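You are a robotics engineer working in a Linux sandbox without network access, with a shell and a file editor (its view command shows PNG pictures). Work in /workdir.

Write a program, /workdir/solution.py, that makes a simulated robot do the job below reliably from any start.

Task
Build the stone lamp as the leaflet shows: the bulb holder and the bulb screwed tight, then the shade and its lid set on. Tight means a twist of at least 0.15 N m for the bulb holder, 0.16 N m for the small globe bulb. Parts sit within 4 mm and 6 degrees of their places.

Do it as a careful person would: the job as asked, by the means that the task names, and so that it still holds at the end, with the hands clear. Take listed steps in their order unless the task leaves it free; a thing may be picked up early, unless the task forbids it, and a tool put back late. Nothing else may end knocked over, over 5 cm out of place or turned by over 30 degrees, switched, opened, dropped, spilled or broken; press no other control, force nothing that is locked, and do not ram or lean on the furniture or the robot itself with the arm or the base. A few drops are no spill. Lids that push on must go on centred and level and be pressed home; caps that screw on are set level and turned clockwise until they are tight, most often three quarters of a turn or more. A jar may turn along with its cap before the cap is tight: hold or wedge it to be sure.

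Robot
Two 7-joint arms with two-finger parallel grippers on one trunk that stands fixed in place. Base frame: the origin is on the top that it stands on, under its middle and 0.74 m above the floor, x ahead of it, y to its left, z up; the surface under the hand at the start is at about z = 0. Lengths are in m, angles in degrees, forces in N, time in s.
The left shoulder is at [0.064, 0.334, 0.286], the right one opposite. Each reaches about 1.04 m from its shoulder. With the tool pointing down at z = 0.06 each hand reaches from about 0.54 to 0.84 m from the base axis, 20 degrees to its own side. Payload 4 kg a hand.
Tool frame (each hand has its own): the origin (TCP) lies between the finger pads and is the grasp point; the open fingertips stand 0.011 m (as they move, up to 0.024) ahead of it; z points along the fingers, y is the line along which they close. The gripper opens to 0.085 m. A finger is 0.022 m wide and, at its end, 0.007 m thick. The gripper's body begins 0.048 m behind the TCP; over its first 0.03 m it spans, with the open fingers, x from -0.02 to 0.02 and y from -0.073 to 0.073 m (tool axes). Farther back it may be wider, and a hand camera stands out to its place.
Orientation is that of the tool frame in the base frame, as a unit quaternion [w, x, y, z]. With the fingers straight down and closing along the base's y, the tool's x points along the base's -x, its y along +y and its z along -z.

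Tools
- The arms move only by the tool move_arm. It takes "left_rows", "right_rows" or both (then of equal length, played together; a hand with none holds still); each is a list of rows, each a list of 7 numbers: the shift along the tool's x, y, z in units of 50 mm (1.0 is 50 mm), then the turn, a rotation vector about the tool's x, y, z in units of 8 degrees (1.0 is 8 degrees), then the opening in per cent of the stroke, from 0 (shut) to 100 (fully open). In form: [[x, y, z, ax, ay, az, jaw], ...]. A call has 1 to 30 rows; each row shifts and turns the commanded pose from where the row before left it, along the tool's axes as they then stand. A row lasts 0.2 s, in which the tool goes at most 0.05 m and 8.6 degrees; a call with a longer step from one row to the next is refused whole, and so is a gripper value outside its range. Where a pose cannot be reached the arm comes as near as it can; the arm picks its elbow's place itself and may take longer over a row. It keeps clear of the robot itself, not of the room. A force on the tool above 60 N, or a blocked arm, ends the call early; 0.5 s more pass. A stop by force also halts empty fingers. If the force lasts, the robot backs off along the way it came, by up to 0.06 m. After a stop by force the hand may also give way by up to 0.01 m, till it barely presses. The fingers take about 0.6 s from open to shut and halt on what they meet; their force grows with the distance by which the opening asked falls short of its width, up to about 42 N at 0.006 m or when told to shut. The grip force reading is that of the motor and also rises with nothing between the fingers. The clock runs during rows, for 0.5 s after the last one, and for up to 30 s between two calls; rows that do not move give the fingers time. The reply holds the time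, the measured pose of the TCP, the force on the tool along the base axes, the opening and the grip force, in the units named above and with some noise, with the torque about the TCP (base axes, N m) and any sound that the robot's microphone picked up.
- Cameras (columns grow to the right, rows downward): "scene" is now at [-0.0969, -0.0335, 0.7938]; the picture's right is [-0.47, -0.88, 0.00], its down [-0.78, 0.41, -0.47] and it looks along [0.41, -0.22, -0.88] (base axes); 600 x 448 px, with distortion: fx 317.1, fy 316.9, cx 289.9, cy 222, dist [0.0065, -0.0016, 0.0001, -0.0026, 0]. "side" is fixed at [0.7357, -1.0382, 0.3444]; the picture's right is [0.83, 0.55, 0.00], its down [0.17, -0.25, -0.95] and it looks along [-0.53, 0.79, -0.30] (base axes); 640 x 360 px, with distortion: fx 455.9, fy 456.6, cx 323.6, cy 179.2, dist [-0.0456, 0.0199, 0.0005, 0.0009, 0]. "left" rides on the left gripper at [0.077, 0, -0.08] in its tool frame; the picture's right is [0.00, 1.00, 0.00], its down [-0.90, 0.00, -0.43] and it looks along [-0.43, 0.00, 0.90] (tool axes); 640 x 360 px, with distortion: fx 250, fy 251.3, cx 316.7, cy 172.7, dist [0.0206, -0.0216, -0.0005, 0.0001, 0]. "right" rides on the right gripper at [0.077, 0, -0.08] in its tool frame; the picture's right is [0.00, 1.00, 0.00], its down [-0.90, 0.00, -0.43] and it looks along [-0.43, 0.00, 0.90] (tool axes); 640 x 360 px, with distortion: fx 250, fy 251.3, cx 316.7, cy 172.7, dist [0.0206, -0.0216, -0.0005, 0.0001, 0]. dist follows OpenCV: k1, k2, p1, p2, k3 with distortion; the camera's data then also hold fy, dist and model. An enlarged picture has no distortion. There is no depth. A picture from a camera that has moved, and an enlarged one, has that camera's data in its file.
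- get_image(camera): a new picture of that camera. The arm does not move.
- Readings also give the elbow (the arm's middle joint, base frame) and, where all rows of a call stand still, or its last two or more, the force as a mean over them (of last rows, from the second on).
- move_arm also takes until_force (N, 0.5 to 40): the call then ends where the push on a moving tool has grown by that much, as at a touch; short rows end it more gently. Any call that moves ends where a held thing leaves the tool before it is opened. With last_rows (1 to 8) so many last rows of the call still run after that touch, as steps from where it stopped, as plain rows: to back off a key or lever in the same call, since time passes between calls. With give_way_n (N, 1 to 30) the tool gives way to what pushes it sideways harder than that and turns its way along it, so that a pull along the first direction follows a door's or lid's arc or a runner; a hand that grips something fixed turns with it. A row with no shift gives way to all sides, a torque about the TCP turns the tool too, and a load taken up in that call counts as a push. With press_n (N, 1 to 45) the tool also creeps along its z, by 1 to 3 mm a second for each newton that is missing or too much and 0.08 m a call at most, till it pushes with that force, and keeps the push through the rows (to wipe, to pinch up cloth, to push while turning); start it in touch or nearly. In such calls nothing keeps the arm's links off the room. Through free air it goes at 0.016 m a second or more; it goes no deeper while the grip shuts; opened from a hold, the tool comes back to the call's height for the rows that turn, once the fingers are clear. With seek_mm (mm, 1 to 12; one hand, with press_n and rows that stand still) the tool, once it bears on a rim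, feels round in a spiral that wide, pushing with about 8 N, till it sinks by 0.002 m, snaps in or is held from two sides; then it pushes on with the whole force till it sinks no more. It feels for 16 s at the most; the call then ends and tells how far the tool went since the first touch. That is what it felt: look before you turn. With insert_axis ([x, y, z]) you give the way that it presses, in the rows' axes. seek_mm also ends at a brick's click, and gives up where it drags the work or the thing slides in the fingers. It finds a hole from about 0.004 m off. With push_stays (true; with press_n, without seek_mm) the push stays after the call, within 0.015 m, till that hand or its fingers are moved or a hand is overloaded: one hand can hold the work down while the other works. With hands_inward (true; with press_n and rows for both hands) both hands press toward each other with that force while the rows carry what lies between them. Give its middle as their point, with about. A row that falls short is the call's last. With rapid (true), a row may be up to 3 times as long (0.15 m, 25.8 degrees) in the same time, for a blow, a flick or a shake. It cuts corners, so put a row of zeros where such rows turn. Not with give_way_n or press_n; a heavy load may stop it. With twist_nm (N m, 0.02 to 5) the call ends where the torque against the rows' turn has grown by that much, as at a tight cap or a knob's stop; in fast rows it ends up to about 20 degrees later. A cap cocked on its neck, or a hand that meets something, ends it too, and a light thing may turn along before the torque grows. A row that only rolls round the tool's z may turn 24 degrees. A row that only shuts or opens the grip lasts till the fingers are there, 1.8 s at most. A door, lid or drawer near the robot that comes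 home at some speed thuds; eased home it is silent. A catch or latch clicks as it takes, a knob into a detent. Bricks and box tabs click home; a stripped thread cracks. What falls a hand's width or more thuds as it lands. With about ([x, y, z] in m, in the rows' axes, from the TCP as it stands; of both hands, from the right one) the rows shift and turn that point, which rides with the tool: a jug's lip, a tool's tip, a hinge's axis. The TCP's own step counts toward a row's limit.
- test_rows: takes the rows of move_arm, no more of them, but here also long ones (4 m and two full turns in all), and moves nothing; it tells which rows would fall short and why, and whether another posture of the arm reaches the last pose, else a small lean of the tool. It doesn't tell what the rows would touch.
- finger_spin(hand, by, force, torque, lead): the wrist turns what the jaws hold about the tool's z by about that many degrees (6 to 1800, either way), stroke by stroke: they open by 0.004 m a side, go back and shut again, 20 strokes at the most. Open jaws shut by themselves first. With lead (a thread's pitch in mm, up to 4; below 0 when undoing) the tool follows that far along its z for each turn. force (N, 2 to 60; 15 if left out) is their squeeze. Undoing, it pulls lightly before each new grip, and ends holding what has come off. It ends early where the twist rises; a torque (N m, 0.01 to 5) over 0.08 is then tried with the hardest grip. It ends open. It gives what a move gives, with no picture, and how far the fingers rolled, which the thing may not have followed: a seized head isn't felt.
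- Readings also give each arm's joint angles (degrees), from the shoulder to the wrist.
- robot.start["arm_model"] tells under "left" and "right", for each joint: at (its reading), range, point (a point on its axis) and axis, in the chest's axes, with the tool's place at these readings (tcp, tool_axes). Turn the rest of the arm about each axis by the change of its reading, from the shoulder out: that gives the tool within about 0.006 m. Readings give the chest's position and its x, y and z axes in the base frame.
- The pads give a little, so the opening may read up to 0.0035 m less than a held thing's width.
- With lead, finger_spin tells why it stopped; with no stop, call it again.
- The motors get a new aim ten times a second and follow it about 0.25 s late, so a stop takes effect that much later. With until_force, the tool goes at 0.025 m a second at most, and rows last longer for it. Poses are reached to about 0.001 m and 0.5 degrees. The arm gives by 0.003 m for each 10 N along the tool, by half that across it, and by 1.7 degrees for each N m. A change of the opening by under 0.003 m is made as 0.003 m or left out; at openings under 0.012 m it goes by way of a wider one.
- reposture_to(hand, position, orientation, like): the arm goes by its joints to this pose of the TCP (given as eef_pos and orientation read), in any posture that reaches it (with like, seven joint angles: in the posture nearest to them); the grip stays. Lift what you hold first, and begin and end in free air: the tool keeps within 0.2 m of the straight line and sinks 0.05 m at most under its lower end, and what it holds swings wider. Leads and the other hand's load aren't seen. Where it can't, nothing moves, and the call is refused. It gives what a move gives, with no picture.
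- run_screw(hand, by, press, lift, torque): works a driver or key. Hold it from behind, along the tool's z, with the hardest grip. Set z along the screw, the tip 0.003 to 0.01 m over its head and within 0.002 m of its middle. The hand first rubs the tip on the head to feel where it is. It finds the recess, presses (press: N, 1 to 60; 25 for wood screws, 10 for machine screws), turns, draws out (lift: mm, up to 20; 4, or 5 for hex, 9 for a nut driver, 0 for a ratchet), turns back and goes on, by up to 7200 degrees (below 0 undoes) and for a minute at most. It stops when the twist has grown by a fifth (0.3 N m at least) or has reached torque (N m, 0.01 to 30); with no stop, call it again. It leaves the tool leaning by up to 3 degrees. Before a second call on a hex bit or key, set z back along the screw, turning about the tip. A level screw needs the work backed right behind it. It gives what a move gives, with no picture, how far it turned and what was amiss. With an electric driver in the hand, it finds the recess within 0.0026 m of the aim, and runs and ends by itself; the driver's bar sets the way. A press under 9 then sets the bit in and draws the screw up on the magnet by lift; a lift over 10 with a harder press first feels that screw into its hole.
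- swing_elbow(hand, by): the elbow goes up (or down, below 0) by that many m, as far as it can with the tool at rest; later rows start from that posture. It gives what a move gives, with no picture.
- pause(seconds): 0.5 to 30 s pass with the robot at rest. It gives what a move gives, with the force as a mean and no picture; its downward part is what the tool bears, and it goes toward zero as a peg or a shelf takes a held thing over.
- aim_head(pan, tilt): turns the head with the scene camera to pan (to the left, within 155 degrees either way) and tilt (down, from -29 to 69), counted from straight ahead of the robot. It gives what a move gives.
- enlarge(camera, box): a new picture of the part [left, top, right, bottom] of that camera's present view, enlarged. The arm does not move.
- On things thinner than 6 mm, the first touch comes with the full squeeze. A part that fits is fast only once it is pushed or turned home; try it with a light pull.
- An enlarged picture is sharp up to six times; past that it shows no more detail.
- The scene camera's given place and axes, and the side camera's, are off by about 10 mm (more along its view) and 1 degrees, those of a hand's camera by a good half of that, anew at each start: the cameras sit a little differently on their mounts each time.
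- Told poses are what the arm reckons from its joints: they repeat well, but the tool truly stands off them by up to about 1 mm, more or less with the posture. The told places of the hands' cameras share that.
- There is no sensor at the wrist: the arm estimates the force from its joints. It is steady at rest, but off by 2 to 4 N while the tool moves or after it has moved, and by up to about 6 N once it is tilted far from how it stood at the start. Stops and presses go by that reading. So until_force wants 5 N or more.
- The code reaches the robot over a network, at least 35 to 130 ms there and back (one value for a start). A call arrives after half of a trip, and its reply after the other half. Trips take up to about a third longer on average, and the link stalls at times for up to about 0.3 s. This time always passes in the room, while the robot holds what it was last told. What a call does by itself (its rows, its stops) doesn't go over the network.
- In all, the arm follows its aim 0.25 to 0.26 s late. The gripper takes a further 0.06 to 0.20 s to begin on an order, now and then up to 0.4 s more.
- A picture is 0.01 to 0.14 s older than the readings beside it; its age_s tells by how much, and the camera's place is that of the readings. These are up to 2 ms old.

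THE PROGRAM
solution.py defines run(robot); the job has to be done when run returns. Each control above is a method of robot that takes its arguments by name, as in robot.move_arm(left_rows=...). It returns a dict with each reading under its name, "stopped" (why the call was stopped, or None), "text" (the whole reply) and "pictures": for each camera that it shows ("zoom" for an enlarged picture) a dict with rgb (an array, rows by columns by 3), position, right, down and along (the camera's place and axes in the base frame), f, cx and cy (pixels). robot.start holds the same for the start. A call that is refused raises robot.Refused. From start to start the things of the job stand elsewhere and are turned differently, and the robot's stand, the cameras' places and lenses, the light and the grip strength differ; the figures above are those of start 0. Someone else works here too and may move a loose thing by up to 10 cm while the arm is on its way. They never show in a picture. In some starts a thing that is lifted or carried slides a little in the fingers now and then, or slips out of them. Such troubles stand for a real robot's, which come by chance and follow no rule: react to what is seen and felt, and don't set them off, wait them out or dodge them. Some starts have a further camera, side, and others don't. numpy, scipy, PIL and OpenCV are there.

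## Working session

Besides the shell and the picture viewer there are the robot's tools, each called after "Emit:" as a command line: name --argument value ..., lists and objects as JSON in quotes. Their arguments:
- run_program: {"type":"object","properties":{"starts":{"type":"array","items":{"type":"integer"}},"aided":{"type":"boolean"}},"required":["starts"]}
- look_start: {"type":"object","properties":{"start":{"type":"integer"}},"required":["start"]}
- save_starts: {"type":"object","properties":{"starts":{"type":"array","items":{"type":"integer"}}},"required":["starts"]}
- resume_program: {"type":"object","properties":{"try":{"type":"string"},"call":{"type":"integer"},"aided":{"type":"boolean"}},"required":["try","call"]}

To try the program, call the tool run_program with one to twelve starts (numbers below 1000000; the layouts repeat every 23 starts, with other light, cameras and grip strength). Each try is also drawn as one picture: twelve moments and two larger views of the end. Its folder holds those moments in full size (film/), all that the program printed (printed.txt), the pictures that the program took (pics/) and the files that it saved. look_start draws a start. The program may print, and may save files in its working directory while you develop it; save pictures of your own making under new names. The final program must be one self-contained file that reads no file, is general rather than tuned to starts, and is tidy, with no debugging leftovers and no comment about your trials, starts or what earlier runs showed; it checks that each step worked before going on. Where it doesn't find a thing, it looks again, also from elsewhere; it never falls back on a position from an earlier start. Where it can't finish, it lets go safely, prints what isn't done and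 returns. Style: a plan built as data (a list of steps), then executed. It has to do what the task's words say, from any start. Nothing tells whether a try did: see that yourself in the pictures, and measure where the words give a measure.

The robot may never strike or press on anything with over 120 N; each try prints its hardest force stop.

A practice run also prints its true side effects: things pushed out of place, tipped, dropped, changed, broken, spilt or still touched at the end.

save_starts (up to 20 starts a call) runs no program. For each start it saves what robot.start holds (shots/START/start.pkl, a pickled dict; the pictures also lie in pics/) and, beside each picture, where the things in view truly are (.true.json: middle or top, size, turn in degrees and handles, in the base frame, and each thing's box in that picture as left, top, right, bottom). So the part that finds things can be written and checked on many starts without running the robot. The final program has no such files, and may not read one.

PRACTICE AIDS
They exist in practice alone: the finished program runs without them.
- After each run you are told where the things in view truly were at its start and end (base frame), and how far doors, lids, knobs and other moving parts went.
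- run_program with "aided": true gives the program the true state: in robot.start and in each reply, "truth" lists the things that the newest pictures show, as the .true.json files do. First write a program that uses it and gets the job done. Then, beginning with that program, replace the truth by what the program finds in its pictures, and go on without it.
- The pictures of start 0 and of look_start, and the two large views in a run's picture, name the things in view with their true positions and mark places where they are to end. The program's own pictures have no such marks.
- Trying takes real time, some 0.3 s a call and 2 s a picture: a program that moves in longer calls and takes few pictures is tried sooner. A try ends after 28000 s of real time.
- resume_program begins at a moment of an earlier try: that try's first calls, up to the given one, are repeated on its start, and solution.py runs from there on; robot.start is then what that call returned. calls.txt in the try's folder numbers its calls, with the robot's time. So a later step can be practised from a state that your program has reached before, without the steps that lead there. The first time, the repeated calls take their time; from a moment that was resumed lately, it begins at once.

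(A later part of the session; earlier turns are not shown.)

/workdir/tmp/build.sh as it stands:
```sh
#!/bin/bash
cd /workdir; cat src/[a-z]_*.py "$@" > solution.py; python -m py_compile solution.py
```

```bash
cd /workdir && cat src/g_arm.py src/j_plan.py
```

```text
# ----------------------------------------------------------------------------- an arm

UPPER_ARM, FOREARM, WRIST = 0.4208, 0.3143, 0.3095
JOINT_RANGES = np.array([[-125, 125], [-45, 105], [-1, 1], [14, 141], [-140, 140], [12, 112], [-166, 166]], float)
JOINT_WEIGHTS = np.array([1, 1, 0, 1, 0.6, 0.6, 0.25])
TRAVEL_ROOM = 0.025


class Arm:
    """Readings, kinematics and motions of one arm. Joint angles are kept with the signs that
    make both arms alike; planning leaves the third joint at zero, with the elbow up."""

    def __init__(self, robot, readings, room, name):
        self.robot, self.readings, self.room, self.name = robot, readings, room, name
        self.side = 1 if name == "left" else -1
        self.signs = np.array([-self.side, 1, self.side, 1, self.side, 1, self.side])
        self.shoulder = np.array(readings["chest position"]) + [0.06, 0.33 * self.side, 0]
        self.other, self.held, self.jaws = None, None, STROKE
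        self.mount, self.grey = Pose(np.zeros(3)), np.full(3, 100.0)

    def read(self, key):
        return np.array(self.readings[f"{self.name}_{key}"], float)

    @property
    def pose(self):
        return Pose(self.read("eef_pos"), Rotation.from_quat(np.roll(self.read("orientation"), -1)).as_matrix())

    @property
    def opening(self):
        return float(self.read("opening"))

    def call(self, control, **arguments):
        reply = getattr(self.robot, control)(**arguments)
        self.readings.update({key: value for key, value in reply.items() if key != "pictures"})
        return reply

    # kinematics

    def links(self, q):
        """Elbow, wrist and tool pose for these joint angles."""
        upper = rot_z(q[0]) @ rot_y(q[1])
        lower = upper @ rot_z(q[2]) @ rot_y(q[3])
        R = lower @ rot_z(q[4]) @ rot_y(q[5]) @ rot_z(q[6] + 180)
        elbow = self.shoulder + UPPER_ARM * upper[:, 2]
        wrist = elbow + FOREARM * lower[:, 2]
        return elbow, wrist, Pose(wrist + WRIST * R[:, 2], R)

    def solve(self, pose):
        """Joint angles for a tool pose; they may lie out of range."""
        w = pose.p - WRIST * pose.axis - self.shoulder
        far = np.linalg.norm(w)
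        bend = np.arccos(np.clip((far ** 2 - UPPER_ARM ** 2 - FOREARM ** 2) / (2 * UPPER_ARM * FOREARM), -1, 1))
        lift = np.arccos(w[2] / far) - np.arctan2(FOREARM * np.sin(bend), UPPER_ARM + FOREARM * np.cos(bend))
        swing = np.arctan2(w[1], w[0])
        m = (rot_z(np.degrees(swing)) @ rot_y(np.degrees(lift + bend))).T @ pose.R
        hand = np.arctan2(m[1, 2], m[0, 2]), np.arccos(np.clip(m[2, 2], -1, 1)), np.arctan2(-m[2, 1], m[2, 0])
        return np.degrees([swing, lift, 0, bend, *hand])

    def slack(self, pose):
        """By how many degrees the tightest joint stays within its range at this pose."""
        q = self.solve(pose)
        return float(np.delete(np.minimum(q - JOINT_RANGES[:, 0], JOINT_RANGES[:, 1] - q), 2).min())

    def joints(self):
        q, true = self.solve(self.pose), self.signs * self.read("joint angles")
        q[6] += 360 * np.round((true[6] - q[6]) / 360)
        return q

    def posts(self, parked=False):
        """The arm as thick rods, for the other one to keep clear of."""
        elbow, wrist, tool = self.links(self.solve(self.berth()) if parked else self.signs * self.read("joint angles"))
        return [(self.shoulder, elbow, 0.065), (elbow, wrist, 0.06), (wrist, tool.p - 0.1 * tool.axis, 0.06),
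                (tool.outward(np.array([0.03, 0, -0.13])), tool.p - 0.05 * tool.axis, 0.085)]

    # keeping clear

    def balls(self):
        """The hand, roughly, and what it holds."""
        balls = [BODY[::3], BODY[-15:], finger_balls(round(self.opening, 3))[::3]]
        if self.held is not None:
            balls.append(with_radius(self.held.pose.outward(self.held.shape.skin[::2])))
        return np.vstack(balls)

    def gaps(self, poses, balls, things, parked=False):
        """For each ball of the arm at these poses: its gap to the ground, and to anything else."""
        spots = []
        for pose in poses:
            elbow, wrist, _ = self.links(self.solve(pose))
            spots += [np.column_stack([pose.outward(balls[:, :3]), balls[:, 3]]),
                      with_radius(np.linspace(elbow, wrist, 6), 0.05)]
        points, radii = np.vstack(spots)[:, :3], np.vstack(spots)[:, 3]
        rest = np.minimum(self.room.fixture_distance(points, self.other.posts(parked)),
                          self.room.thing_distance(points, things))
        return self.room.ground_distance(points) - radii, rest - radii

    def clearance(self, poses, balls):
        return float(np.min(self.gaps(poses, balls, self.room.things())))

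    def sweep(self, stops):
        """Poses, one row apart, along straight lines between these joint angles."""
        path, last = [self.links(stops[0])[2]], None
        for start, end in zip(stops, stops[1:]):
            for q in np.linspace(start, end, int(np.abs(end - start).sum() / 2) + 2):
                pose = self.links(q)[2]
                far, swing = path[-1].gap(pose)
                if far > 0.04 or swing > 8:
                    path.append(last)
                last = pose
            path.append(last)
        return path

    def detour(self, start, goal, clear):
        """Joint angles on a way round things, found by growing branches from both ends till they meet."""
        def grow(tree, aim):
            branch = min(tree, key=lambda branch: np.linalg.norm((branch[-1] - aim) * JOINT_WEIGHTS))
            steps = np.linspace(branch[-1], aim, int(np.linalg.norm((branch[-1] - aim) * JOINT_WEIGHTS) / 2.5) + 2)[1:]
            reached = list(takewhile(lambda q: clear(self.links(q)[2]), steps))
            tree.append(branch + reached[-1:])
            return len(reached) == len(steps)

        random, trees = np.random.default_rng(0), ([[start]], [[goal]])
        for _ in range(600):
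            spot, angles = random.uniform([0.2, -0.6, 0.12], [0.55, 0.6, 0.45]), random.uniform([0, -60], [360, 60])
            aim = Pose(spot, downward(*angles))
            if self.slack(aim) > 0 and all([grow(tree, self.solve(aim)) for tree in trees]):
                return trees[0][-1] + trees[1][-1][-2::-1]
        return None

    def route(self, goal, searching=True):
        """The lowest way to the goal with room to spare, else the roomiest that will do, else
        a detour if one is searched for, else None."""
        balls, start, here = self.balls(), self.pose, self.joints()
        ends = [(end, 0.7 * self.clearance([end], balls) - 0.001) for end in (start, goal)]

        def lack(path):
            gaps = np.min(self.gaps(path, balls, self.room.things()), axis=0).reshape(len(path), -1).min(axis=1)
            wanted = np.array([min(TRAVEL_ROOM, *(gap + 0.15 * np.linalg.norm(pose.p - end.p) for end, gap in ends))
                               for pose in path])
            return max(0, np.max(wanted - gaps)) if np.all(gaps >= np.minimum(wanted, 0.4 * wanted)) else np.inf

        best, least = None, np.inf
        for height in (0.0, 0.15, 0.21, 0.27, 0.33, 0.39, 0.45):
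            tops = [self.solve(end.raised(max(0, height - end.p[2]))) for end in (start, goal)]
            tops[0][6] += 360 * np.round((here[6] - tops[0][6]) / 360)
            tops = [np.clip(q, JOINT_RANGES[:, 0] - 4, JOINT_RANGES[:, 1] + 4) for q in tops]
            path = self.sweep([here, *tops, self.solve(goal)])
            best, least = min((best, least), (path, lack(path)), key=lambda way: way[1])
            if least == 0:
                break
        if least > 0.008 and searching:
            stops = self.detour(here, self.solve(goal), lambda pose: lack([pose]) < 0.006)
            best = self.sweep(stops) if stops else best
        return best and best[1:-1] + [goal]

    # moving

    def play(self, rows, **options):
        """Runs rows with the jaws as they are; returns why they were stopped, if they were."""
        for first in range(0, len(rows), 30):
            batch = [[*map(float, row), 100 * self.jaws / STROKE] for row in rows[first:first + 30]]
            stopped = self.call("move_arm", **{f"{self.name}_rows": batch}, **options)["stopped"]
            if self.held is not None and self.opening < 1.6 * self.held.shape.band[0]:
                kind, self.held = self.held.kind, None
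                raise Trouble(f"the {kind} slipped out of the {self.name} hand")
            if stopped:
                return stopped
        return None

    def follow(self, *poses, step=0.04, **options):
        """Goes through these poses in straight lines."""
        rows, last = [], self.pose
        for pose in poses:
            start, (far, swing) = last, last.gap(pose)
            count = int(max(far / step, swing / 8.3, 0) + 0.9999)
            for k in range(count):
                following = start.toward(pose, (k + 1) / count)
                move, last = last.inverse() @ following, following
                rows.append([*move.p / 0.05, *Rotation.from_matrix(move.R).as_rotvec(degrees=True) / 8])
        return self.play(rows, **options)

    def is_at(self, pose, distance=0.004, angle=2.0):
        far, swing = self.pose.gap(pose)
        return far < distance and swing < angle

    def settle(self, pose):
        """Goes straight to a near pose, and takes out what error is left."""
        for _ in range(3):
            if self.is_at(pose, 0.0004, 0.4):
                return
            self.follow(pose, step=0.015)
        if not self.is_at(pose, 0.002):
            raise Trouble(f"the {self.name} hand does not reach a pose it needs")

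    def head_for(self, goal):
        path = self.route(goal)
        if path is None:
            raise Trouble(f"there is no clear way for the {self.name} hand")
        self.follow(*path, step=0.045)

    def travel(self, goal):
        for attempt in range(4):
            if attempt == 2:
                self.straighten()
            if not self.is_at(goal):
                self.head_for(goal)
            if self.is_at(goal):
                return
        raise Trouble(f"the {self.name} hand does not get where it should")

    def is_twisted(self):
        """Whether the shoulder has wound itself up, so that it may run into its stops."""
        return np.abs(self.read("joint angles")[[0, 2]]).max() > 115 or abs(self.read("joint angles")[2]) > 90

    def straighten(self):
        """Brings the arm back into its plain posture, high in front of its shoulder."""
        plain = Pose(np.array([0.42, self.shoulder[1], 0.4]), downward(0))
        for like in ({"like": (self.signs * self.solve(plain)).tolist()}, {}):
            self.head_for(plain)
            if self.pose.p[2] > 0.36:
                with suppress(self.robot.Refused):
                    self.call("reposture_to", hand=self.name, position=plain.p.tolist(), orientation=[0, 1, 0, 0], **like)
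                    return

    def set_jaws(self, opening):
        self.jaws = min(opening, STROKE)
        self.play([np.zeros(6)])

    def berth(self):
        """A pose out at the arm's own side, where it leaves the board to the other one."""
        y = self.side * max(0.4, self.side * self.room.board.p[1] + 0.42)
        aside = y - self.shoulder[1]
        ahead = np.sqrt(max(0.3 ** 2 - aside ** 2, 0.1 ** 2))
        return Pose(np.array([self.shoulder[0] + ahead, y, 0.38]), downward(np.degrees(np.arctan2(aside, ahead))))

    def park(self):
        self.travel(self.berth())

    # looking

    def picture(self, box=(0, 0, 640, 360)):
        return self.robot.enlarge(camera=self.name, box=[float(v) for v in box])["pictures"]["zoom"]

    def view(self, box=(0, 0, 640, 360)):
        return View(self.picture(box), self.grey, self.mount, self.pose, self.opening)

    def close_up(self, point, radius):
        """An enlarged view of a ball around the point."""
        lens = self.robot.start["pictures"][self.name]
        x, y, z = (self.pose @ CAMERA @ self.mount).inward(point)
        z = max(z, 0.02)
        half = np.clip(lens["f"] * radius * (x * x + y * y + z * z) ** 0.5 / z ** 2, 32, 180)
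        u = np.clip(lens["cx"] + lens["f"] * x / z, half, 640 - half)
        v = np.clip(lens["cy"] + lens["f"] * y / z, half, 360 - half)
        return self.view((u - half, v - half, u + half, v + half))


# ----------------------------------------------------------------------------- choosing a grip

LEANS = (0, 15, -15, 32, -32, 45, -45, 60, -60, 75, -75, 90, -90)
ROLLS = range(0, 360, 15)
HOVER = 0.06


@dataclass(frozen=True)
class Put:
    """Brings a part down on the lamp. Its underside meets the lamp at the height entry and rests
    at seat, both counted from the lamp's underside. It is best held with this lean between the
    pads. A ring may slide the last bit by itself."""
    kind: str
    entry: float
    seat: float
    lean: float = 0.0
    ring: bool = False

    def __str__(self):
        return f"put the {self.kind} on"


@dataclass(frozen=True)
class Screw:
    """Turns the topmost part, of this pitch, till it is tight with its underside at seat."""
    kind: str
    pitch: float
    seat: float

    def __str__(self):
        return f"screw the {self.kind} tight"


@dataclass
class Pick:
    arm: Arm
    part: Part
    tool: Pose
    held: Pose
    opening: float
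    cost: float

    @property
    def hover(self):
        return self.tool.shifted(-HOVER * self.tool.axis)


def tool_pose(place, roll, held):
    """Where the tool is when the part that it holds like this is at the place."""
    return place @ Pose(np.zeros(3), rot_z(roll)) @ held.inverse()


def hand_balls(*openings):
    return np.vstack([BODY] + [finger_balls(round(min(opening, STROKE), 4)) for opening in openings])


@lru_cache(maxsize=None)
def grips(kind, lean):
    """Where the part's origin may lie in the tool frame when its axis leans so between the
    pads, and a cost that is low for a long and central line of contact; cheapest first."""
    shape, R = SHAPES[kind], downward(0, lean).T
    radius, low, high = shape.band
    tip = fingertip(2 * radius)
    middles = np.array([(x, 0, tip + z) for x in np.arange(-8, 9) * 0.0015 for z in np.arange(-0.026, 0.01, 0.001)])
    line = middles[:, None] + np.linspace(-0.5, 0.5, 30)[:, None] * (high - low) * R[:, 2]
    on_pad = np.all([(np.abs(shifted[..., 0]) < 0.0095) & (np.abs(shifted[..., 2] - tip + 0.017) < 0.017)
                     for shifted in (line - 0.002 * R[:, 0], line + 0.002 * R[:, 0])], axis=0)
    length = on_pad.mean(axis=1) * (high - low)
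    aside = np.abs((line[..., 0] * on_pad).sum(axis=1)) / np.maximum(on_pad.sum(axis=1), 1)
    costs = 0.003 / np.maximum(length, 1e-6) + 30 * aside + 3 * np.abs(middles[:, 2] - tip + 0.008)
    origins, balls = middles - R[:, 2] * (low + high) / 2, hand_balls(2 * radius + 0.006)
    balls = balls[balls[:, 2] > -0.1]
    usable = [k for k in np.argsort(costs) if length[k] > 0.002
              and (shape.distance((balls[:, :3] - origins[k]) @ R) - balls[:, 3]).min() > 0.002]
    return origins[usable], costs[usable]


def release_height(room, step, held):
    """How low the hand can bring a part that it holds like this before it meets the lamp."""
    width = 2 * SHAPES[step.kind].band[0]
    balls = hand_balls(width, width + 0.01)
    points = held.inward(balls[:, :3]) + room.lamp.p
    near = np.hypot(*(points - room.lamp.p)[:, :2].T) < FOOT.radius + balls[:, 3]
    heights = np.arange(step.seat, room.lamp_top() - room.lamp.p[2] + 0.004, 0.002)
    gaps = room.thing_distance(points[near] + heights[:, None, None] * UP, room.lamp_pieces(), 0.06) - balls[near, 3]
    blocked = np.flatnonzero(gaps.min(axis=1) < 0.0005)
    return heights[blocked[-1]] + 0.002 if len(blocked) else step.seat


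def lookout(room, step, roll, held):
    """The pose short of the lamp from which the camera shows both the lamp's top and the part."""
    back = rot_z(roll) @ [-SHAPES[step.kind].radius - 0.02, 0, 0]
    return tool_pose(Pose(np.append(room.lamp.p[:2], room.lamp_top() + 0.022) + back), roll, held)


def strain(arm, poses):
    """A cost for working near the joints' limits; infinite beyond them."""
    slack = min(arm.slack(pose) for pose in poses)
    return np.inf if slack < 1.5 else 0.02 * max(0, 15 - slack)


def plan_entry(arm, step, held, near=None):
    """The cost, roll and release height for bringing the part on; the cost is infinite if it can't be."""
    room, shape = arm.room, SHAPES[step.kind]
    release = release_height(room, step, held)
    thread_hidden = step.kind == "bulb" and held.axis[0] > 0.15
    if thread_hidden or release > (step.entry - shape.height - 0.002 if step.ring else step.seat):
        return np.inf, 0, release
    options = []
    for roll in ROLLS:
        poses = [lookout(room, step, roll, held)]
        poses += [tool_pose(room.on_lamp(z), roll, held) for z in np.linspace(room.lamp_top(), release, 3)]
        swing = 0 if near is None else abs(arm.solve(poses[0])[6] - near)
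        options.append((strain(arm, poses) + 0.0007 * swing, roll, poses))
    balls, loose = hand_balls(2 * shape.radius + 0.01)[::2], room.things()[len(room.lamp_pieces()):]
    for cost, roll, poses in sorted(options, key=lambda option: option[0]):
        if cost == np.inf or np.min(arm.gaps(poses, balls, loose, parked=True)) > 0.012:
            return cost + 15 * (release - step.seat), roll, release
    return np.inf, 0, release


def rough_picks(arms, part, step, shunned):
    """For each way to face the part, the best grip that keeps the fingertips off the ground."""
    shape, room = part.shape, arms[0].room
    width = 2 * shape.band[0]
    tips = np.vstack([middle + half * np.array(list(product((-1, 0, 1), (-1, 1), (1,))))
                      for opening in (width, width + 0.012) for middle, half in zip(*finger_boxes(opening))
                      if middle[2] + half[2] > 0])
    places = [part.pose, shape.flipped(part.pose)] if shape.flips else [part.pose]
    for place, lean, roll in product(places, LEANS, ROLLS):
        R = place.R @ downward(roll, lean)
        slant = angle_between(R[:, 2], -UP)
        origins, costs = grips(part.kind, lean) if slant < 63 else ((), ())
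        if not len(origins):
            continue
        spots = place.p + (tips - origins[:, None]) @ R.T
        free = np.flatnonzero(room.ground_distance(spots).min(axis=1) > 0.0012)
        if not len(free):
            continue
        held = Pose(origins[free[0]], downward(0, lean).T)
        tool = tool_pose(place, roll, held)
        cost = costs[free[0]] + 0.012 * abs(lean - step.lean) + 0.015 * max(0, slant - 33)
        for arm in arms:
            pick = Pick(arm, part, tool, held, width, cost)
            pick.cost += strain(arm, [tool, pick.hover, tool.raised(HOVER)]) + 0.0005 * arm.pose.gap(tool)[1]
            pick.cost += sum(1.0 for old in shunned if old.arm is arm and old.tool.gap(tool)[0] < 0.03
                             and old.tool.gap(tool)[1] < 25)
            if pick.cost < np.inf:
                yield pick


def plan_pick(arms, part, step, shunned):
    """The best way to take the part, with a view to bringing it on; None if there is none."""
    best, entries, room = None, {}, arms[0].room
    for pick in sorted(rough_picks(arms, part, step, shunned), key=lambda pick: pick.cost):
        if best is not None and pick.cost >= best.cost:
            break
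        poses, width = [pick.tool, pick.tool.toward(pick.hover, 0.4), pick.hover, pick.tool.raised(0.025)], pick.opening
        for spare, extra in ((0.014, 0), (0.008, 0.2)):
            ground, rest = pick.arm.gaps(poses, hand_balls(width, width + spare), room.things(but=part), parked=True)
            if ground.min() > 0.0005 and rest.min() > 0.0015:
                break
        else:
            continue
        key = pick.arm.name, *np.round([*pick.held.p / 0.002, pick.held.axis[0] * 50])
        if key not in entries:
            entries[key] = min(plan_entry(pick.arm, step, pick.held)[0], 4)
        pick.opening = width + spare
        pick.cost += extra + 40 * max(0, 0.012 - rest.min()) + entries[key]
        if best is None or pick.cost < best.cost:
            best = pick
    return best


def plan_rests(arm):
    """Tool poses that set the held part down in the open, as near as can be to how it rests."""
    room, held = arm.room, arm.held
    lean = np.degrees(np.arctan2(held.pose.axis[0], -held.pose.axis[2]))
    stable = (75, -75) if held.kind == "bulb" else (0,)
    slants = sorted(range(-45, 46, 5), key=lambda slant: min(abs(slant - lean - tilt) for tilt in stable))
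    spots = room.board.outward(flat_grid(*(np.arange(0.04 - half, half - 0.035, 0.02) for half in BOARD_HALF), BOARD_TOP))
    spots = spots.reshape(-1, 3)
    space = np.minimum(room.thing_distance(spots, room.things()), room.ground_distance(spots + 0.02 * UP) * 10 - 0.1)
    worth = np.minimum(space, held.shape.size / 2 + 0.04) - 0.05 * np.abs(spots[:, 1])
    balls = hand_balls(arm.opening, arm.opening + 0.01)
    for slant, spot, heading in product(slants[:7:2], spots[np.argsort(-worth)[:12]], range(0, 360, 30)):
        tool = Pose(np.zeros(3), downward(heading, slant))
        place = tool @ held.pose
        tool = tool.shifted(spot - [*held.shape.middle(place)[:2], held.shape.lowest(place)])
        tool = tool.raised(max(0.0, BOARD_TOP + 0.001 - tool.outward(finger_balls(0.03)[:, :3])[:, 2].min()))
        if strain(arm, [tool, tool.raised(HOVER)]) < np.inf:
            ground, rest = arm.gaps([tool], balls, room.things())
            if ground.min() > -0.002 and rest.min() > 0.008:
                yield tool
```

```bash
cd /workdir && cat src/h_survey.py; cat tmp/dry.py; cat tmp/dev.py
```

```text
# ----------------------------------------------------------------------------- board, leaflet and lamp

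def flat_grid(xs, ys, height):
    return np.stack([*np.meshgrid(xs, ys, indexing="ij"), np.full((len(xs), len(ys)), height)], axis=-1)


def greyness(views, points):
    """At these points: 1 where the views show grey or white, -1 where they show wood."""
    total = np.zeros(points.shape[:2])
    for view in views:
        total += view.shows(points) * (2 * view.sample(view.paint("grey"), points) - 1)
    return total / len(views)


def best_place(evidence, inside, around):
    """Where a mask is most unlike the band around it: the cell, and by how much."""
    kernel = inside / inside.sum() - around / around.sum()
    scores = cv2.filter2D(evidence, -1, kernel, borderType=cv2.BORDER_CONSTANT)
    return np.unravel_index(scores.argmax(), scores.shape), float(scores.max())


def find_board(views):
    """The board's pose: a grey rectangle with wood all round it."""
    cell = 0.005
    grid = flat_grid(np.arange(0, 0.8, cell), np.arange(-0.9, 0.9, cell), BOARD_TOP)
    evidence = np.zeros(grid.shape[:2])
    for view in views:
        warm, seen = tones(view.sample(view.rgb, grid), view.grey)[1], view.shows(grid)
        evidence += seen * np.clip((np.percentile(warm[seen], [15, 85]).mean() - warm) / 0.15, -1, 1) / len(views)
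    patch = flat_grid(np.arange(-55, 56) * cell, np.arange(-85, 86) * cell, 0)
    trials = []
    for yaw in range(-24, 25, 3):
        outside = box_distance((patch @ rot_z(yaw))[..., :2], 0, BOARD_HALF - BOARD_TRIM)
        place, score = best_place(evidence, (outside < 0) & (outside > -0.04), (outside > 0.004) & (outside < 0.025))
        trials.append((score, Pose(grid[place] * [1, 1, 0], rot_z(yaw))))
    score, board = max(trials, key=lambda trial: trial[0])
    if score < 0.5:
        raise Trouble("the board is not to be seen")
    return board


def board_grey(view, board):
    """The colour that the lit board has in this camera."""
    grid = board.outward(flat_grid(*(np.linspace(-0.9, 0.9, 60) * half for half in BOARD_HALF), BOARD_TOP))
    colours = view.sample(view.rgb, grid)[view.shows(grid)]
    if len(colours) < 300:
        raise Trouble("too little of the board is in view")
    light, warm, _ = tones(colours, view.grey)
    plain = np.abs(warm - np.median(warm)) < 0.1
    return np.median(colours[plain & (light >= np.percentile(light[plain], 30))], axis=0)


def align_board(room, views, reaches, turning=True):
    """Puts the border of the board's grey top on the pictures' edges."""
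    half = BOARD_HALF - BOARD_TRIM
    spots, normals = [], []
    for k, sign in product((0, 1), (1, -1)):
        for along in np.arange(0.01 - half[1 - k], half[1 - k] - 0.005, 0.006):
            spots.append([*np.roll([sign * half[k], along], k), BOARD_TOP])
            normals.append([*np.roll([sign, 0], k), 0])
    for reach in reaches:
        points, across = room.board.outward(np.array(spots)), np.array(normals) @ room.board.R.T
        rows, offsets, weights = [np.zeros((0, 3))], [[]], [[]]
        for view in views:
            seen = view.shows(points) & ~hidden_by(room.things())(view, points)
            if seen.sum() > 8:
                offset, plain, _ = find_edges(view, "grey", points[seen], across[seen], seen[seen], reach)
                rows.append(np.column_stack([across[seen, :2], np.cross(points - room.board.p, across)[seen, 2]]))
                offsets.append(offset)
                weights.append(plain)
        firm = np.diag([1, 1, 0.2 if turning else 1e3])
        step = solve(np.vstack(rows), np.concatenate(offsets), np.concatenate(weights), reach, firm, np.zeros(3))
        room.board = Pose(room.board.p + [*step[:2], 0], rot_z(np.degrees(step[2])) @ room.board.R)


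def find_leaflet(views, board):
    """The middle of the leaflet's foot: a pale slope that rises from the wood behind the board."""
    cell, trials = 0.005, []
    ys = np.arange(-0.7, 0.7, cell)
    width = np.abs(np.arange(-50, 51) * cell)[None] - LEAFLET_HALF
    for x in BOARD_HALF[0] + np.arange(0.01, 0.2, 0.004):
        slope = flat_grid(np.linspace(0.002, 0.02, 4), ys, 0)
        slope[..., 2] = slope[..., 0] / np.tan(np.radians(LEAFLET_LEAN))
        before = flat_grid(np.array([-0.009, -0.004]), ys, 0)
        pale, wood = (greyness(views, board.outward(g + [x, 0, 0])).mean(axis=0) for g in (slope, before))
        (_, at), score = best_place((pale - np.maximum(wood, -0.5))[None], width < 0, width > 0)
        trials.append((score, board @ Pose(np.array([x, ys[at], 0]))))
    score, foot = max(trials, key=lambda trial: trial[0])
    return foot if score > 0.3 else None


def find_lamp(views, board):
    """The lamp's foot is the one wide round thing on the board."""
    cell = 0.004
    grid = board.outward(flat_grid(*(np.arange(-half, half, cell) for half in BOARD_HALF + 0.03), 0.025))
    brown = sum(view.shows(grid) * view.sample(view.paint("brown"), grid) for view in views) / len(views)
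    far = np.linalg.norm(flat_grid(*[np.arange(-22, 23) * cell] * 2, 0), axis=-1)
    place, score = best_place(brown - 0.5 * greyness(views, grid), far < 0.06, (far > 0.07) & (far < 0.085))
    if score < 0.35:
        raise Trouble("the lamp base is not to be seen")
    return Pose(np.append(grid[place][:2], BOARD_TOP))


def match_pads(view, reach):
    """Pairs the borders of the pads' pale flanks with the picture's edges, as match does."""
    x, (inner, outer), (near, far) = PAD_FLANK
    inner, outer, near, far = np.add([inner, outer, near, far], np.repeat([view.opening / 2, fingertip(view.opening)], 2))
    corners = np.array([[x, inner, near], [x, inner, far], [x, outer, far], [x, outer, near]])
    sides = np.roll(corners, -1, axis=0) - corners
    points = np.vstack([corners + share * sides for share in np.linspace(0.2, 0.8, 12)])
    points, along = (np.vstack([v, v * [1, -1, 1]]) for v in (points, np.tile(sides, (12, 1))))
    points, along = view.tool.outward(points), along @ view.tool.R.T
    across = unit(np.cross(points - view.camera.p, along))
    offsets, plain, _ = find_edges(view, "grey", points, across, np.zeros(len(points), bool), reach)
    return points, across, offsets, plain


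def mount_rows(view, points, across):
    """How far edges move across their lines as the camera shifts and turns on its mount."""
    return np.hstack([-across @ view.camera.R, np.cross(across, points - view.camera.p) @ view.camera.R])


def align_lamp(room, views, reaches, in_hand=(), above=0.0, arm=None, pads=None):
    """Puts the lamp's lines above some height on the pictures' edges and tells how well they fit.
    Given the arm, and perhaps a view of its pads, it also works out how its camera truly sits."""
    before = room.lamp.p[:2]
    for reach in reaches:
        pieces, rows, offsets, weights = room.lamp_pieces(), [], [], []
        for view, piece in product(views, pieces):
            if piece[0] is FOOT and reach < 0.002 or piece[1].p[2] + piece[0].height < above:
                continue
            others = [other for other in pieces if other is not piece] + room.things()[len(pieces):] + list(in_hand)
            points, across, offset, weight, *_ = match(*piece, view, reach, 0.002, hidden_by(others))
            high = points[:, 2] > above
            rows.append(np.hstack([across[:, :2], mount_rows(view, points, across)])[high])
            offsets.append(offset[high])
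            weights.append(weight[high])
        if pads is not None:
            pads.mount = arm.mount
            points, across, offset, weight = match_pads(pads, reach)
            rows.append(np.hstack([0 * across[:, :2], mount_rows(pads, points, across)]))
            offsets.append(offset)
            weights.append(10 * weight)
        rows, offsets, weights = np.vstack(rows), np.concatenate(offsets), np.concatenate(weights)
        firm, off = np.diag([0.7] * 2 + [1e4] * 6), np.zeros(8)
        if above:
            off[:2] = room.lamp.p[:2] - before
        if arm is not None:
            firm = np.diag([0.1, 0.1, 0.4, 0.4, 0.1, 0.2, 0.2, 0.2])
            off[2:] = *arm.mount.p, *Rotation.from_matrix(arm.mount.R).as_rotvec()
        step = solve(rows, offsets, weights, reach, firm, -firm @ off)
        room.lamp = room.lamp.shifted([*step[:2], 0])
        if arm is not None:
            arm.mount = arm.mount @ Pose(step[2:5], turn(step[5:]))
            for view in views:
                view.mount = arm.mount
    return float(np.sum(weights / (1 + (offsets / 0.0006) ** 2)) / max(len(weights), 40))


def viewpoints(arm, target, distance, lean, aside=0.0):
    """Poses in reach from which the hand's camera shows the target, above the fingertips."""
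    offset = CAMERA.outward(distance * unit(np.array([np.tan(np.radians(aside)), -0.15, 1])))
    poses = [Pose(target - R @ offset, R) for R in (downward(heading, lean) for heading in range(0, 360, 15))]
    return [pose for pose in poses if arm.slack(pose) > 3]


def go_to_any(arm, poses):
    """Goes to the first of these poses that is well clear, and tells whether there was one."""
    poses = [pose for pose in poses if pose.p[2] > 0.13 and arm.clearance([pose], arm.balls()) > 0.03]
    for pose, searching in [(pose, False) for pose in poses] + [(pose, True) for pose in poses[:1]]:
        if arm.route(pose, searching):
            arm.travel(pose)
            return True
    return False


def fit_mount(arm, stations, pads):
    """Works out the lamp's place and the camera's mount from views all round the lamp, each
    station with a wide view first; tells how well the worst station fits."""
    room, views = arm.room, sum(stations, [])
    align_lamp(room, [station[0] for station in stations], (0.022, 0.016, 0.012, 0.008, 0.005), arm=arm)
    for view in views:
        view.mount = arm.mount
    align_lamp(room, views, (0.005, 0.003, 0.002, 0.0015), arm=arm)
    align_lamp(room, views, (0.0025, 0.0018, 0.0012, 0.001), arm=arm, pads=pads)
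    lamp = room.lamp
    worst = min(align_lamp(room, station, (0.001,)) for station in stations)
    room.lamp = lamp
    return worst


def calibrate(arm):
    """Views the lamp from several sides, to find where it is and how the camera sits; tells
    whether the views agree."""
    room, stations, places = arm.room, [], []
    tour = [(-130, 0.27, 5, 15), (-75, 0.25, -25, -20), (-20, 0.33, -5, 0), (30, 0.25, -25, 20),
            (80, 0.27, 5, -15), (130, 0.25, -20, 0)]
    for wrist_turn, distance, lean, aside in tour:
        poses = viewpoints(arm, room.on_lamp(0.08).p, distance, lean, aside)
        if go_to_any(arm, sorted(poses, key=lambda pose: abs(arm.solve(pose)[6] - wrist_turn))):
            wide = arm.close_up(room.on_lamp(0.05).p, 0.11)
            align_lamp(room, [wide], (0.024, 0.016, 0.01, 0.006, 0.004, 0.002))
            stations.append([wide, arm.close_up(room.on_lamp(0.03).p, 0.03), arm.close_up(room.on_lamp(0.15).p, 0.025)])
            places.append(room.lamp.p)
            room.lamp = Pose(np.mean(places, axis=0))
    return len(stations) >= 3 and fit_mount(arm, stations, arm.view()) > 0.13


# kinematic dry run on the saved layouts: dry.py seed starts...
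exec(open('tmp/t1.py').read())
import json,glob,pickle,builtins,multiprocessing as mp
np.set_printoptions(suppress=True,linewidth=200)
class Fake:
    class Refused(Exception): pass
    def __init__(s,start): s.start=start; s.b=None; s.rows=0; s.low=1
    def put(s,arm,P):
        q=arm.solve(P); old=(arm.signs*arm.read('joint angles'))[6]; q[6]+=360*np.round((old-q[6])/360)
        return {arm.name+'_eef_pos':P.p,arm.name+'_orientation':np.roll(Rotation.from_matrix(P.R).as_quat(),1),arm.name+'_joint angles':q*arm.signs}
    def move_arm(s,left_rows=None,right_rows=None,**o):
        arm=s.b.arms[0 if left_rows else 1]; P=arm.pose; r={}
        for row in left_rows or right_rows:
            N=P@Pose(np.array(row[:3])*.05,turn(np.radians(np.array(row[3:6])*8))); s.rows+=1
            if arm.slack(N)<-9: s.notes.append(f'limit{arm.slack(N):.0f}'); break
            P=N; arm.readings.update(s.put(arm,P))
        return {'stopped':None,arm.name+'_opening':max(row[6]*.00085,s.width)}
    def reposture_to(s,hand,position,orientation,like=None):
        arm=s.b.arms[hand=='right']; arm.readings[hand+'_joint angles']=np.zeros(7); return s.put(arm,Pose(np.array(position),downward(0)))
def layout(n,seed):
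    seen={}
    for f in sorted(glob.glob(f'shots/{n}/pics/*.true.json')):
        for t in json.load(open(f))['things']: seen[(t['name'],tuple(t['centre']))]=t
    return list(seen.values()),pickle.load(open(f'shots/{n}/start.pkl','rb'))
def one(a):
    n,seed=a; rng=np.random.default_rng(seed*100+n); T,start=layout(n,seed); robot=Fake(start); b=robot.b=Builder(robot); room=b.room; robot.notes=out=[]; robot.width=0
    lf=[t for t in T if 'leaflet' in t['name']]; base=[t for t in T if 'base' in t['name']]
    G=np.array([t['centre'] for t in T if kind(t['name']) in SHAPES]); 
    if not lf: return f'{n} no leaflet'
    lx,ly,_=lf[0]['centre']; bx=.38 if lx>.58 else .28
    ys=np.array([-.25,0,.05,.25]); mid=(np.percentile(G[:,1],90)+np.percentile(G[:,1],10))/2; by=ys[np.abs(ys-mid).argmin()]
    room.board=Pose(np.array([bx,by,0])); room.lamp=Pose(np.array([bx-.035,by+.035,.012])); room.leaflet=Pose(np.array([lx-.077,ly,0]))
    for t in T:
        k=kind(t['name'])
        if k not in SHAPES: continue
        c=np.array(t['centre']); sh=SHAPES[k]; tilt=t['tilt'] if t['tilt']<=90 or not sh.flips else 180-t['tilt']
        ax=direction(room.board_edge(c)[1] if tilt<60 else rng.uniform(0,360),tilt); P=Pose(c-ax*sh.height/2,upright_on(ax))
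        P=P.raised(max(0,-room.ground_distance(P.outward(sh.skin)).min())); room.parts.append(Part(k,P,.5))
    g=globals(); g['scan']=lambda arm:None; g['align_board']=lambda *a,**k:None
    g['examine']=lambda arm,kind,point:min(room.loose(kind),key=lambda p:np.linalg.norm(p.middle-point))
    g['print']=lambda m:out.append(m.replace('Trying again to put the ','')[:75])
    Builder.check_grip=lambda s,arm:None; Builder.sight_lamp=lambda s,arm:.5; Arm.close_up=lambda *a:None; Builder.search=lambda s,k,count=1:len(room.loose(k))>=count
    def close_on(s,arm,kind,held): robot.width=2*SHAPES[kind].band[0]; arm.set_jaws(0); arm.held=Part(kind,held); out.append(f"{kind[:2]}{arm.name[0].upper()}{np.degrees(np.arctan2(held.axis[0],-held.axis[2])):.0f}")
    Builder.close_on=close_on
    def lower(s,arm,step,roll,release): arm.follow(tool_pose(room.on_lamp(room.lamp_top()),roll,arm.held.pose),tool_pose(room.on_lamp(release),roll,arm.held.pose)); return True
    Builder.lower=lower
    def inspect(s):
        arm=s.busy; shape,place=room.lamp_pieces()[-1]; lean=-20 if room.built[-1][0] in STACK else -50
        poses=[p for d in (.21,.27) for p in viewpoints(arm,shape.middle(place),d,lean)]; w=arm.joints()[6]
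        if not go_to_any(arm,sorted(poses,key=lambda p:abs(arm.solve(p)[6]-w)//20)): out.append('NOVIEW')
        return SEATED
    Builder.inspect=inspect
    Builder.turn_home=lambda s,step:s.rise(s.grip_from_above(step.kind)) or True
    old=Arm.detour
    def detour(s,*a):
        t=time.time(); r=old(s,*a); out.append(f"<{len(r) if r else 'FAIL'},{time.time()-t:.0f}s>"); return r
    Arm.detour=detour; t0=time.time()
    b.spread(bx+.09,by,.22,.38)
    for st in PLAN:
        try:
            if isinstance(st,Put) and not room.loose(st.kind): room.build(st.kind,st.seat); continue
            (b.put if isinstance(st,Put) else b.screw)(st)
        except Trouble as e: out.append(f'STOP {st}: {e}'); break
    b.withdraw(); Arm.detour=old
    if QUIET: out=[o for k,o in enumerate(out) if len(o)>7 or o[0]=='<' or 'NOV' in o or 'lim' in o or k+1<len(out) and len(out[k+1])>7]
    return f'{n} {time.time()-t0:.0f}s r{robot.rows} '+' '.join(out)
QUIET=sys.argv[1][-1]=='q'
if __name__=='__main__':
    with mp.Pool(2) as P:
        for o in P.imap(one,[(int(n),int(sys.argv[1].strip('q'))) for n in (sys.argv[2:] or range(23))]): builtins.print(o[:700],flush=True)
import pickle, time, sys, traceback
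LOG=[]; TRUTH={}; TAG=['']; DBG=open('dbg.txt','w')
def dbg(*a): print(*a,file=DBG,flush=True)
def _picture(self, box=(0,0,640,360)):
    r=self.robot.enlarge(camera=self.name, box=[float(v) for v in box]); p=r['pictures']['zoom']
    f=sys._getframe(); names=[]
    while f: names.append(f.f_code.co_name); f=f.f_back
    rm=self.room
    LOG.append(dict(tag=TAG[0],by=[n for n in names[1:9] if n not in('view','close_up','w') and n[0]!='<'][:3],cam=self.name,box=box,pic={k:v for k,v in p.items() if k!='rgb'},truth=r.get('truth'),
        st={k:v for k,v in self.readings.items() if k.startswith(('left','right','t','chest')) and k not in('text','truth')},grey=self.grey,mount=(self.mount.p,self.mount.R),shape=p['rgb'].shape,
        room=_room(rm),held=self.held and (self.held.kind,_p(self.held.pose))))
    return p
Arm.picture=_picture
def _p(x): return None if x is None else (x.p,x.R)
def _room(r): return dict(board=_p(r.board),leaflet=_p(r.leaflet),lamp=_p(r.lamp),built=list(r.built),to_build=list(r.to_build),parts=[(p.kind,_p(p.pose),p.score) for p in r.parts])
def dump(b,name='state.pkl'):
    pickle.dump(dict(**_room(b.room),arms={a.name:dict(mount=_p(a.mount),grey=a.grey) for a in b.arms},readings={k:v for k,v in b.arms[0].readings.items() if k not in('pictures','truth')}),open(name,'wb'))
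    pickle.dump(LOG,open('log.pkl','wb'))
def _wrap(owner,name,after):
    old=globals()[name] if owner is None else getattr(owner,name)
    def w(*a,**k):
        pre=after(None,a,k,None,True)
        r=old(*a,**k); after(r,a,k,pre,False); return r
    if owner is None: globals()[name]=w
    else: setattr(owner,name,w)
def mm(v): return np.round(np.asarray(v)*1e3,1).tolist()
def _lean(h): return round(float(np.degrees(np.arctan2(h.axis[0],-h.axis[2]))),1)
NC=[0]
def _call(r,a,k,pre,first):
    if first: NC[0]+=1; return
    if r.get('stopped') or r.get('heard'): dbg('   !',a[0].name,a[1],[x for x in k if 'rows' not in x],r['t'],str(r.get('stopped'))[:70],r.get('heard') or '',mm(a[0].pose.p),r.get('fingers rolled') or '')
_wrap(Arm,'call',_call)
def _survey(r,a,k,pre,first):
    if not first: b=a[0]; dump(b,'survey.pkl'); dbg('survey',len(LOG),'missing',[k for k in SHAPES if b.room.missing(k)],' '.join(f"{p.kind[:3]}{p.score*100:.0f}" for p in b.room.parts))
_wrap(Builder,'survey',_survey)
def _end(r,a,k,pre,first):
    dump(a[0])
    if not first: _print('cpu',round(time.process_time()),'t',a[0].arms[0].readings['t'],'pics',len(LOG),'calls',NC[0],'built',len(a[0].room.built))
_wrap(Builder,'withdraw',_end)
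def _aim(r,a,k,pre,first):
    if first: TAG[0]=f'{len(a[0].room.built)} {a[1].kind}'; return
    dbg(TAG[0],r.arm.name,'pic',len(LOG)-1,'at',mm(r.part.middle),'tilt',round(r.part.pose.tilt),'score',round(r.part.score,2),'lean',_lean(r.held),'slant',round(180-r.tool.tilt),'cost',round(r.cost,2),'slack',round(r.arm.slack(r.tool)),terr(r.part.kind,r.part.middle,3,r.part.pose))
_wrap(Builder,'aim',_aim)
def _grip(r,a,k,pre,first):
    arm=a[1]
    if first: return arm.held.pose
    h=arm.held.pose; dbg('   grip pic',len(LOG)-1,'open',mm(arm.opening),'moved',mm(h.p-pre.p),'lean',_lean(h),terr(arm.held.kind,arm.held.shape.middle(arm.pose@h),3,arm.pose@h))
_wrap(Builder,'check_grip',_grip)
def _lg(r,a,k,pre,first):
    arm=a[1]
    if first and arm.held is not None: dbg('   release z',mm((arm.pose@arm.held.pose).p[2]-arm.room.lamp.p[2]),'F',arm.read('contact_force').round(1))
_wrap(Builder,'let_go',_lg)
def _insp(r,a,k,pre,first):
    if not first: dbg('   inspect pic',len(LOG)-1,r,INSP); INSP.clear()
INSP=[]
_wrap(Builder,'inspect',_insp)
def _merit(r,a,k,pre,first):
    if not first and sys._getframe(2).f_code.co_name=='inspect':
        L=sys._getframe(2).f_locals; d=a[0].middle(a[1])-L['target']; ray=unit(L['target']-a[2].camera.p)
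        INSP.append(f"m{r:.2f} off{1e3*np.linalg.norm(np.cross(d,ray)):.1f} dz{1e3*(d-ray*(d@ray))[2]:.1f} tilt{a[1].tilt:.1f}")
_wrap(None,'merit',_merit)
def _tw(r,a,k,pre,first):
    if not first: DBG.write(f' {r:.2f}')
_wrap(Builder,'stroke',_tw)
def _sl(r,a,k,pre,first):
    if first: return a[0].room.lamp.p
    dbg('   lamp pic',len(LOG)-1,'moved',mm((a[0].room.lamp.p-pre)[:2]),'score',round(r,2),terr('base',a[0].room.lamp.p,2))
_wrap(Builder,'sight_lamp',_sl)
def _lw(r,a,k,pre,first):
    if not first and not r: dbg('   NOT CAUGHT',mm((a[1].pose@a[1].held.pose).p-a[0].room.lamp.p))
_wrap(Builder,'lower',_lw)
def terr(kind,p,n=3,pose=None):
    T=LOG[-1]['truth']; T=T['things'] if isinstance(T,dict) else T
    key={'lid':'lid','shade':'lamp shade','bulb':'globe','base':'lamp base'}.get(kind,kind)
    T=[x for x in T or [] if key in x['name']]
    if not T: return ''
    x=min(T,key=lambda x:np.linalg.norm(np.array(x['centre'])-p))
    return f"err {mm((p-x['centre'])[:n])}"+('' if pose is None else f" tilt {pose.tilt:.0f}/{x.get('tilt')}")
_print=print
def print(*a,**k):
    if 'file' in k: return _print(*a,**k)
    dbg('##',len(LOG),*a)
    if not str(a[0]).startswith('Done'): _print(str(a[0])[:130])
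```

```bash
cd /workdir && tmp/build.sh && (OMP_NUM_THREADS=1 nohup python3 tmp/dry.py 0q > tmp/dry0.txt 2>&1 &) ; sleep 3; cat tmp/sh.py; cat tmp/t1.py; cat tmp/why.sh; grep -n -B3 -A25 "^13 shade" runs/032_start6/dbg.txt | cut -c1-200 | head -60
```

```text
exec(open('tmp/t1.py').read())
def roomof(l):
    S=l['room']; room=Room(); room.board,room.leaflet,room.lamp=U(S['board']),U(S['leaflet']),U(S['lamp'])
    room.built=list(S['built']); room.to_build=list(S['to_build']); room.parts=[Part(k,U(p),s) for k,p,s in S['parts']]; return room
def lv(l): return view(l,l['grey'],U(l['mount']))
def armof(l,room):
    arms=[Arm(None,l['st'],room,n) for n in ('left','right')]; arms[0].other,arms[1].other=arms[::-1]
    a=[a for a in arms if a.name==l['cam']][0]; a.mount=U(l['mount']); a.grey=l['grey']; return a
if __name__=='__main__':
    L=load('runs/'+sys.argv[1]); ims=[]
    for i in sys.argv[3:]:
        raw=i.endswith('r'); i=int(i.strip('r')); l=L[i]; v=lv(l); nx=L[min(i+1,len(L)-1)]; room=roomof(nx); im=np.clip(v.rgb[...,::-1]*1.2,0,255).astype('u1').copy()
        T=room.things()+([(SHAPES[nx['held'][0]],toolpose(l)@U(nx['held'][1]))] if nx['held'] and l['held'] else [])
        for s,p in ([] if raw else T):
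            P,A,O=s.lines(p.inward(v.camera.p),s.radius/8); P=p.outward(P); k=v.shows(P)&~hidden_by([t for t in T if t[1] is not p or t[0] is not s])(v,P)
            for q,o in zip(v.project(P)[k],O[k]): cv2.circle(im,(int(round(q[0]*16)),int(round(q[1]*16))),16,((0,255,0) if o else (255,0,255)),-1,cv2.LINE_AA,4)
        cv2.putText(im,f"{i} {l['by'][0]} {l['tag']}",(4,16),0,.6,(0,255,255),1); ims.append(cv2.resize(im,None,fx=.75,fy=.75,interpolation=cv2.INTER_AREA))
    sheet(ims,int(sys.argv[2]))
import sys,time; sys.path.insert(0,'tmp')
from load import load,img
for f in ('a_geometry','b_shapes','c_vision','d_hand','e_room','f_find','g_arm','h_survey','i_scan','j_plan','k_job'): exec(open(f'src/{f}.py').read())
def things(l):
    T=l['truth']; return T['things'] if isinstance(T,dict) else T
def kind(n): return {'brass spacer':'spacer','bulb holder':'holder','small globe bulb':'bulb','amber lamp shade':'shade','brass shade lid':'lid','lamp base':'base'}.get(n,n.replace(' disc',''))
def toolpose(l):
    h=l['cam']; q=l['st'][h+'_orientation']; return Pose(np.array(l['st'][h+'_eef_pos']),Rotation.from_quat([*q[1:],q[0]]).as_matrix())
def view(l,grey,mount=None):
    p=dict(l['pic']); p['rgb']=img(l)[...,::-1]
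    if l['cam']=='scene': return View(p,grey)
    return View(p,grey,mount,toolpose(l),l['st'][l['cam']+'_opening'])
def greyof(L,h):
    l=[l for l in L if l['tag']=='tile' and l['cam']==h]
    px=np.vstack([img(k)[::4,::4,::-1].reshape(-1,3) for k in l]).astype(float)
    lg=np.log(px+6); m=(np.abs(lg[:,0]-lg[:,2])<.2)&(px[:,1]>55)&(px[:,1]<150)
    return np.median(px[m],0)
def draw(v,shape,pose,im=None,col=None):
    im=np.clip(v.rgb[...,::-1]*1.2,0,255).astype('u1').copy() if im is None else im
    P,A,O=shape.lines(pose.inward(v.camera.p),shape.radius/10); P=pose.outward(P); s=v.shows(P)
    for q,o in zip(v.project(P)[s],O[s]): cv2.circle(im,(int(round(q[0]*16)),int(round(q[1]*16))),20,col or ((0,255,0) if o else (255,0,255)),-1,cv2.LINE_AA,4)
    return im
def sheet(ims,cols,out='tmp/a.png'):
    while len(ims)%cols: ims.append(ims[0]*0)
    cv2.imwrite(out,np.vstack([np.hstack(ims[i:i+cols]) for i in range(0,len(ims),cols)]))
import pickle
def U(x): return None if x is None else Pose(*x)
def state(run,name='state.pkl'):
    S=pickle.load(open(f'{run}/{name}','rb')); room=Room(); room.board,room.leaflet,room.lamp=U(S['board']),U(S['leaflet']),U(S['lamp'])
    room.built=S['built']; room.parts=[Part(k,U(p),s) for k,p,s in S['parts']]
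    arms=[Arm(None,S['readings'],room,n) for n in ('left','right')]; arms[0].other,arms[1].other=arms[::-1]
    for a in arms: a.mount=U(S['arms'][a.name]['mount']); a.grey=S['arms'][a.name]['grey']
    return room,{a.name:a for a in arms}
def av(l,arms): return view(l,arms[l['cam']].grey,arms[l['cam']].mount)
def sq(im,n): 
    s=n/max(im.shape[:2]); o=np.zeros((n,n,3),'u1'); r=cv2.resize(im,None,fx=s,fy=s,interpolation=cv2.INTER_AREA)[:n,:n]; o[:r.shape[0],:r.shape[1]]=r; return o
def suggest(shape,obs,reach=.001,name=''):
    """obs: list of (pose, view, hidden). prints per-corner corrections"""
    n=len(shape.corners); A=[];B=[];W=[]
    for pose,v,hid in obs:
        P,X,o,w,_=match(shape,pose,v,reach,shape.radius/14,hid)
        if not len(P): continue
        q=pose.inward(P); x=X@pose.R; r=np.hypot(q[:,0],q[:,1]); rz=np.column_stack([r,q[:,2]]); J=np.column_stack([(x[:,:2]*q[:,:2]).sum(1)/r,x[:,2]])
        t=np.clip(((rz[:,None]-shape.corners)*shape.sides).sum(2)/(shape.sides**2).sum(1),0,1)
        d=np.linalg.norm(rz[:,None]-shape.corners-t[...,None]*shape.sides,axis=2); i=d.argmin(1); t=t[np.arange(len(i)),i]
        a=np.zeros((len(i),n,2)); a[np.arange(len(i)),i]+=(1-t)[:,None]*J; a[np.arange(len(i)),(i+1)%n]+=t[:,None]*J
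        A.append(a.reshape(len(i),-1));B.append(o);W.append(w)
    A,B,W=np.vstack(A),np.concatenate(B),np.concatenate(W)
    st=solve(A,B,W,reach,np.eye(2*n)*1.0,np.zeros(2*n)).reshape(n,2); cnt=np.linalg.norm(A.reshape(len(A),n,2),axis=2)
    print(name,' '.join(f"({c[0]*1e3:.1f}{s[0]*1e3:+.1f},{c[1]*1e3:.1f}{s[1]*1e3:+.1f})n{int(k.sum())}q{(k*W).sum()/max(k.sum(),1):.2f}" for c,s,k in zip(shape.corners,st,cnt.T) if k.sum()>20))
RUNS=['runs/018_start4']+[f'runs/019_start{s}' for s in (0,2,3,6,8)]
#!/bin/bash
# why.sh run [before] : context of each trouble
grep -B${2:-4} -E "Trying|NOT CAUGHT|Stopped|thud|crack" runs/$1/dbg.txt | sed -e 's/stopped in row/row/; s/the force on the tool changed by as mu[a-z]*/F/; s/the force on the tool changed by as m/F/; s/Trying again to //' | cut -c1-${3:-190}
134-## 327 Trying again to put the shade on: the shade is not where it was seen.
135-## 398 Trying again to put the shade on: the shade is not where it was seen.
136-## 468 Trying again to put the shade on: the shade is not where it was seen.
137:13 shade right pic 492 at [373.3, -388.3, 44.2] tilt 12 score 0.21 lean 0.0 slant 12 cost 0.12 slack 15 err [-2.7, 1.7, -0.8] tilt 12/14
138-## 494 Trying again to put the shade on: the shade does not sit in the fingers as it was taken.
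139-   ! right move_arm ['until_force'] 1589.4 stopped in row 12 (right hand): the force on the tool changed by as mu  [369.1, -58.3, 94.5] 
140-   release z 13.5 F [-1.3 -0.9 -1.4]
141:13 shade left pic 511 at [373.3, -58.7, 51.0] tilt 0 score 0.24 lean 0.0 slant 0 cost 0.12 slack 34 err [1.3, -0.7, 0.0] tilt 0/0
142-   grip pic 512 open 58.1 moved [0.7, -0.0, 5.1] lean -1.2 err [-0.1, -0.6, -3.7] tilt 1/0
143-   lamp pic 513 moved [0.2, 0.2] score 0.74 err [1.1, -0.3]
144-   grip pic 514 open 58.1 moved [0.6, 0.2, 0.4] lean -1.4 err [-0.7, -0.1, -4.6] tilt 0/1
145-   lamp pic 515 moved [-0.1, 0.0] score 0.73 err [0.9, -0.3]
146-   release z 151.2 F [-1.5 -1.   3.6]
147-   inspect pic 516 seated ['m0.29 off2.3 dz-2.1 tilt0.5']
148-## 517 Done: put the shade on.
149-14 lid right pic 518 at [394.9, -196.4, 26.0] tilt 0 score 0.24 lean 0.0 slant 0 cost 0.41 slack 14 err [-1.1, -0.4, -0.0] tilt 0/0
150-   grip pic 519 open 15.6 moved [-0.4, -0.1, 3.4] lean -0.1 err [-1.5, -0.8, -3.2] tilt 0/0
151-   lamp pic 520 moved [-1.3, 0.5] score 0.33 err [-0.4, 0.2]
152-   grip pic 521 open 15.6 moved [-0.3, -0.2, 0.1] lean -0.1 err [-1.6, -0.8, -3.8] tilt 0/0
153-   lamp pic 522 moved [-0.5, -0.4] score 0.32 err [-0.9, -0.2]
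154-   ! right move_arm ['until_force'] 1681.9 stopped in row 4 (right hand): the force on the tool changed by as muc  [246.2, 33.6, 281.1] 
155-   release z 227.0 F [-1.6  0.1 -1.7]
156-   inspect pic 523 seated ['m0.33 off1.4 dz0.2 tilt0.5']
157-## 524 Done: put the lid on.
```

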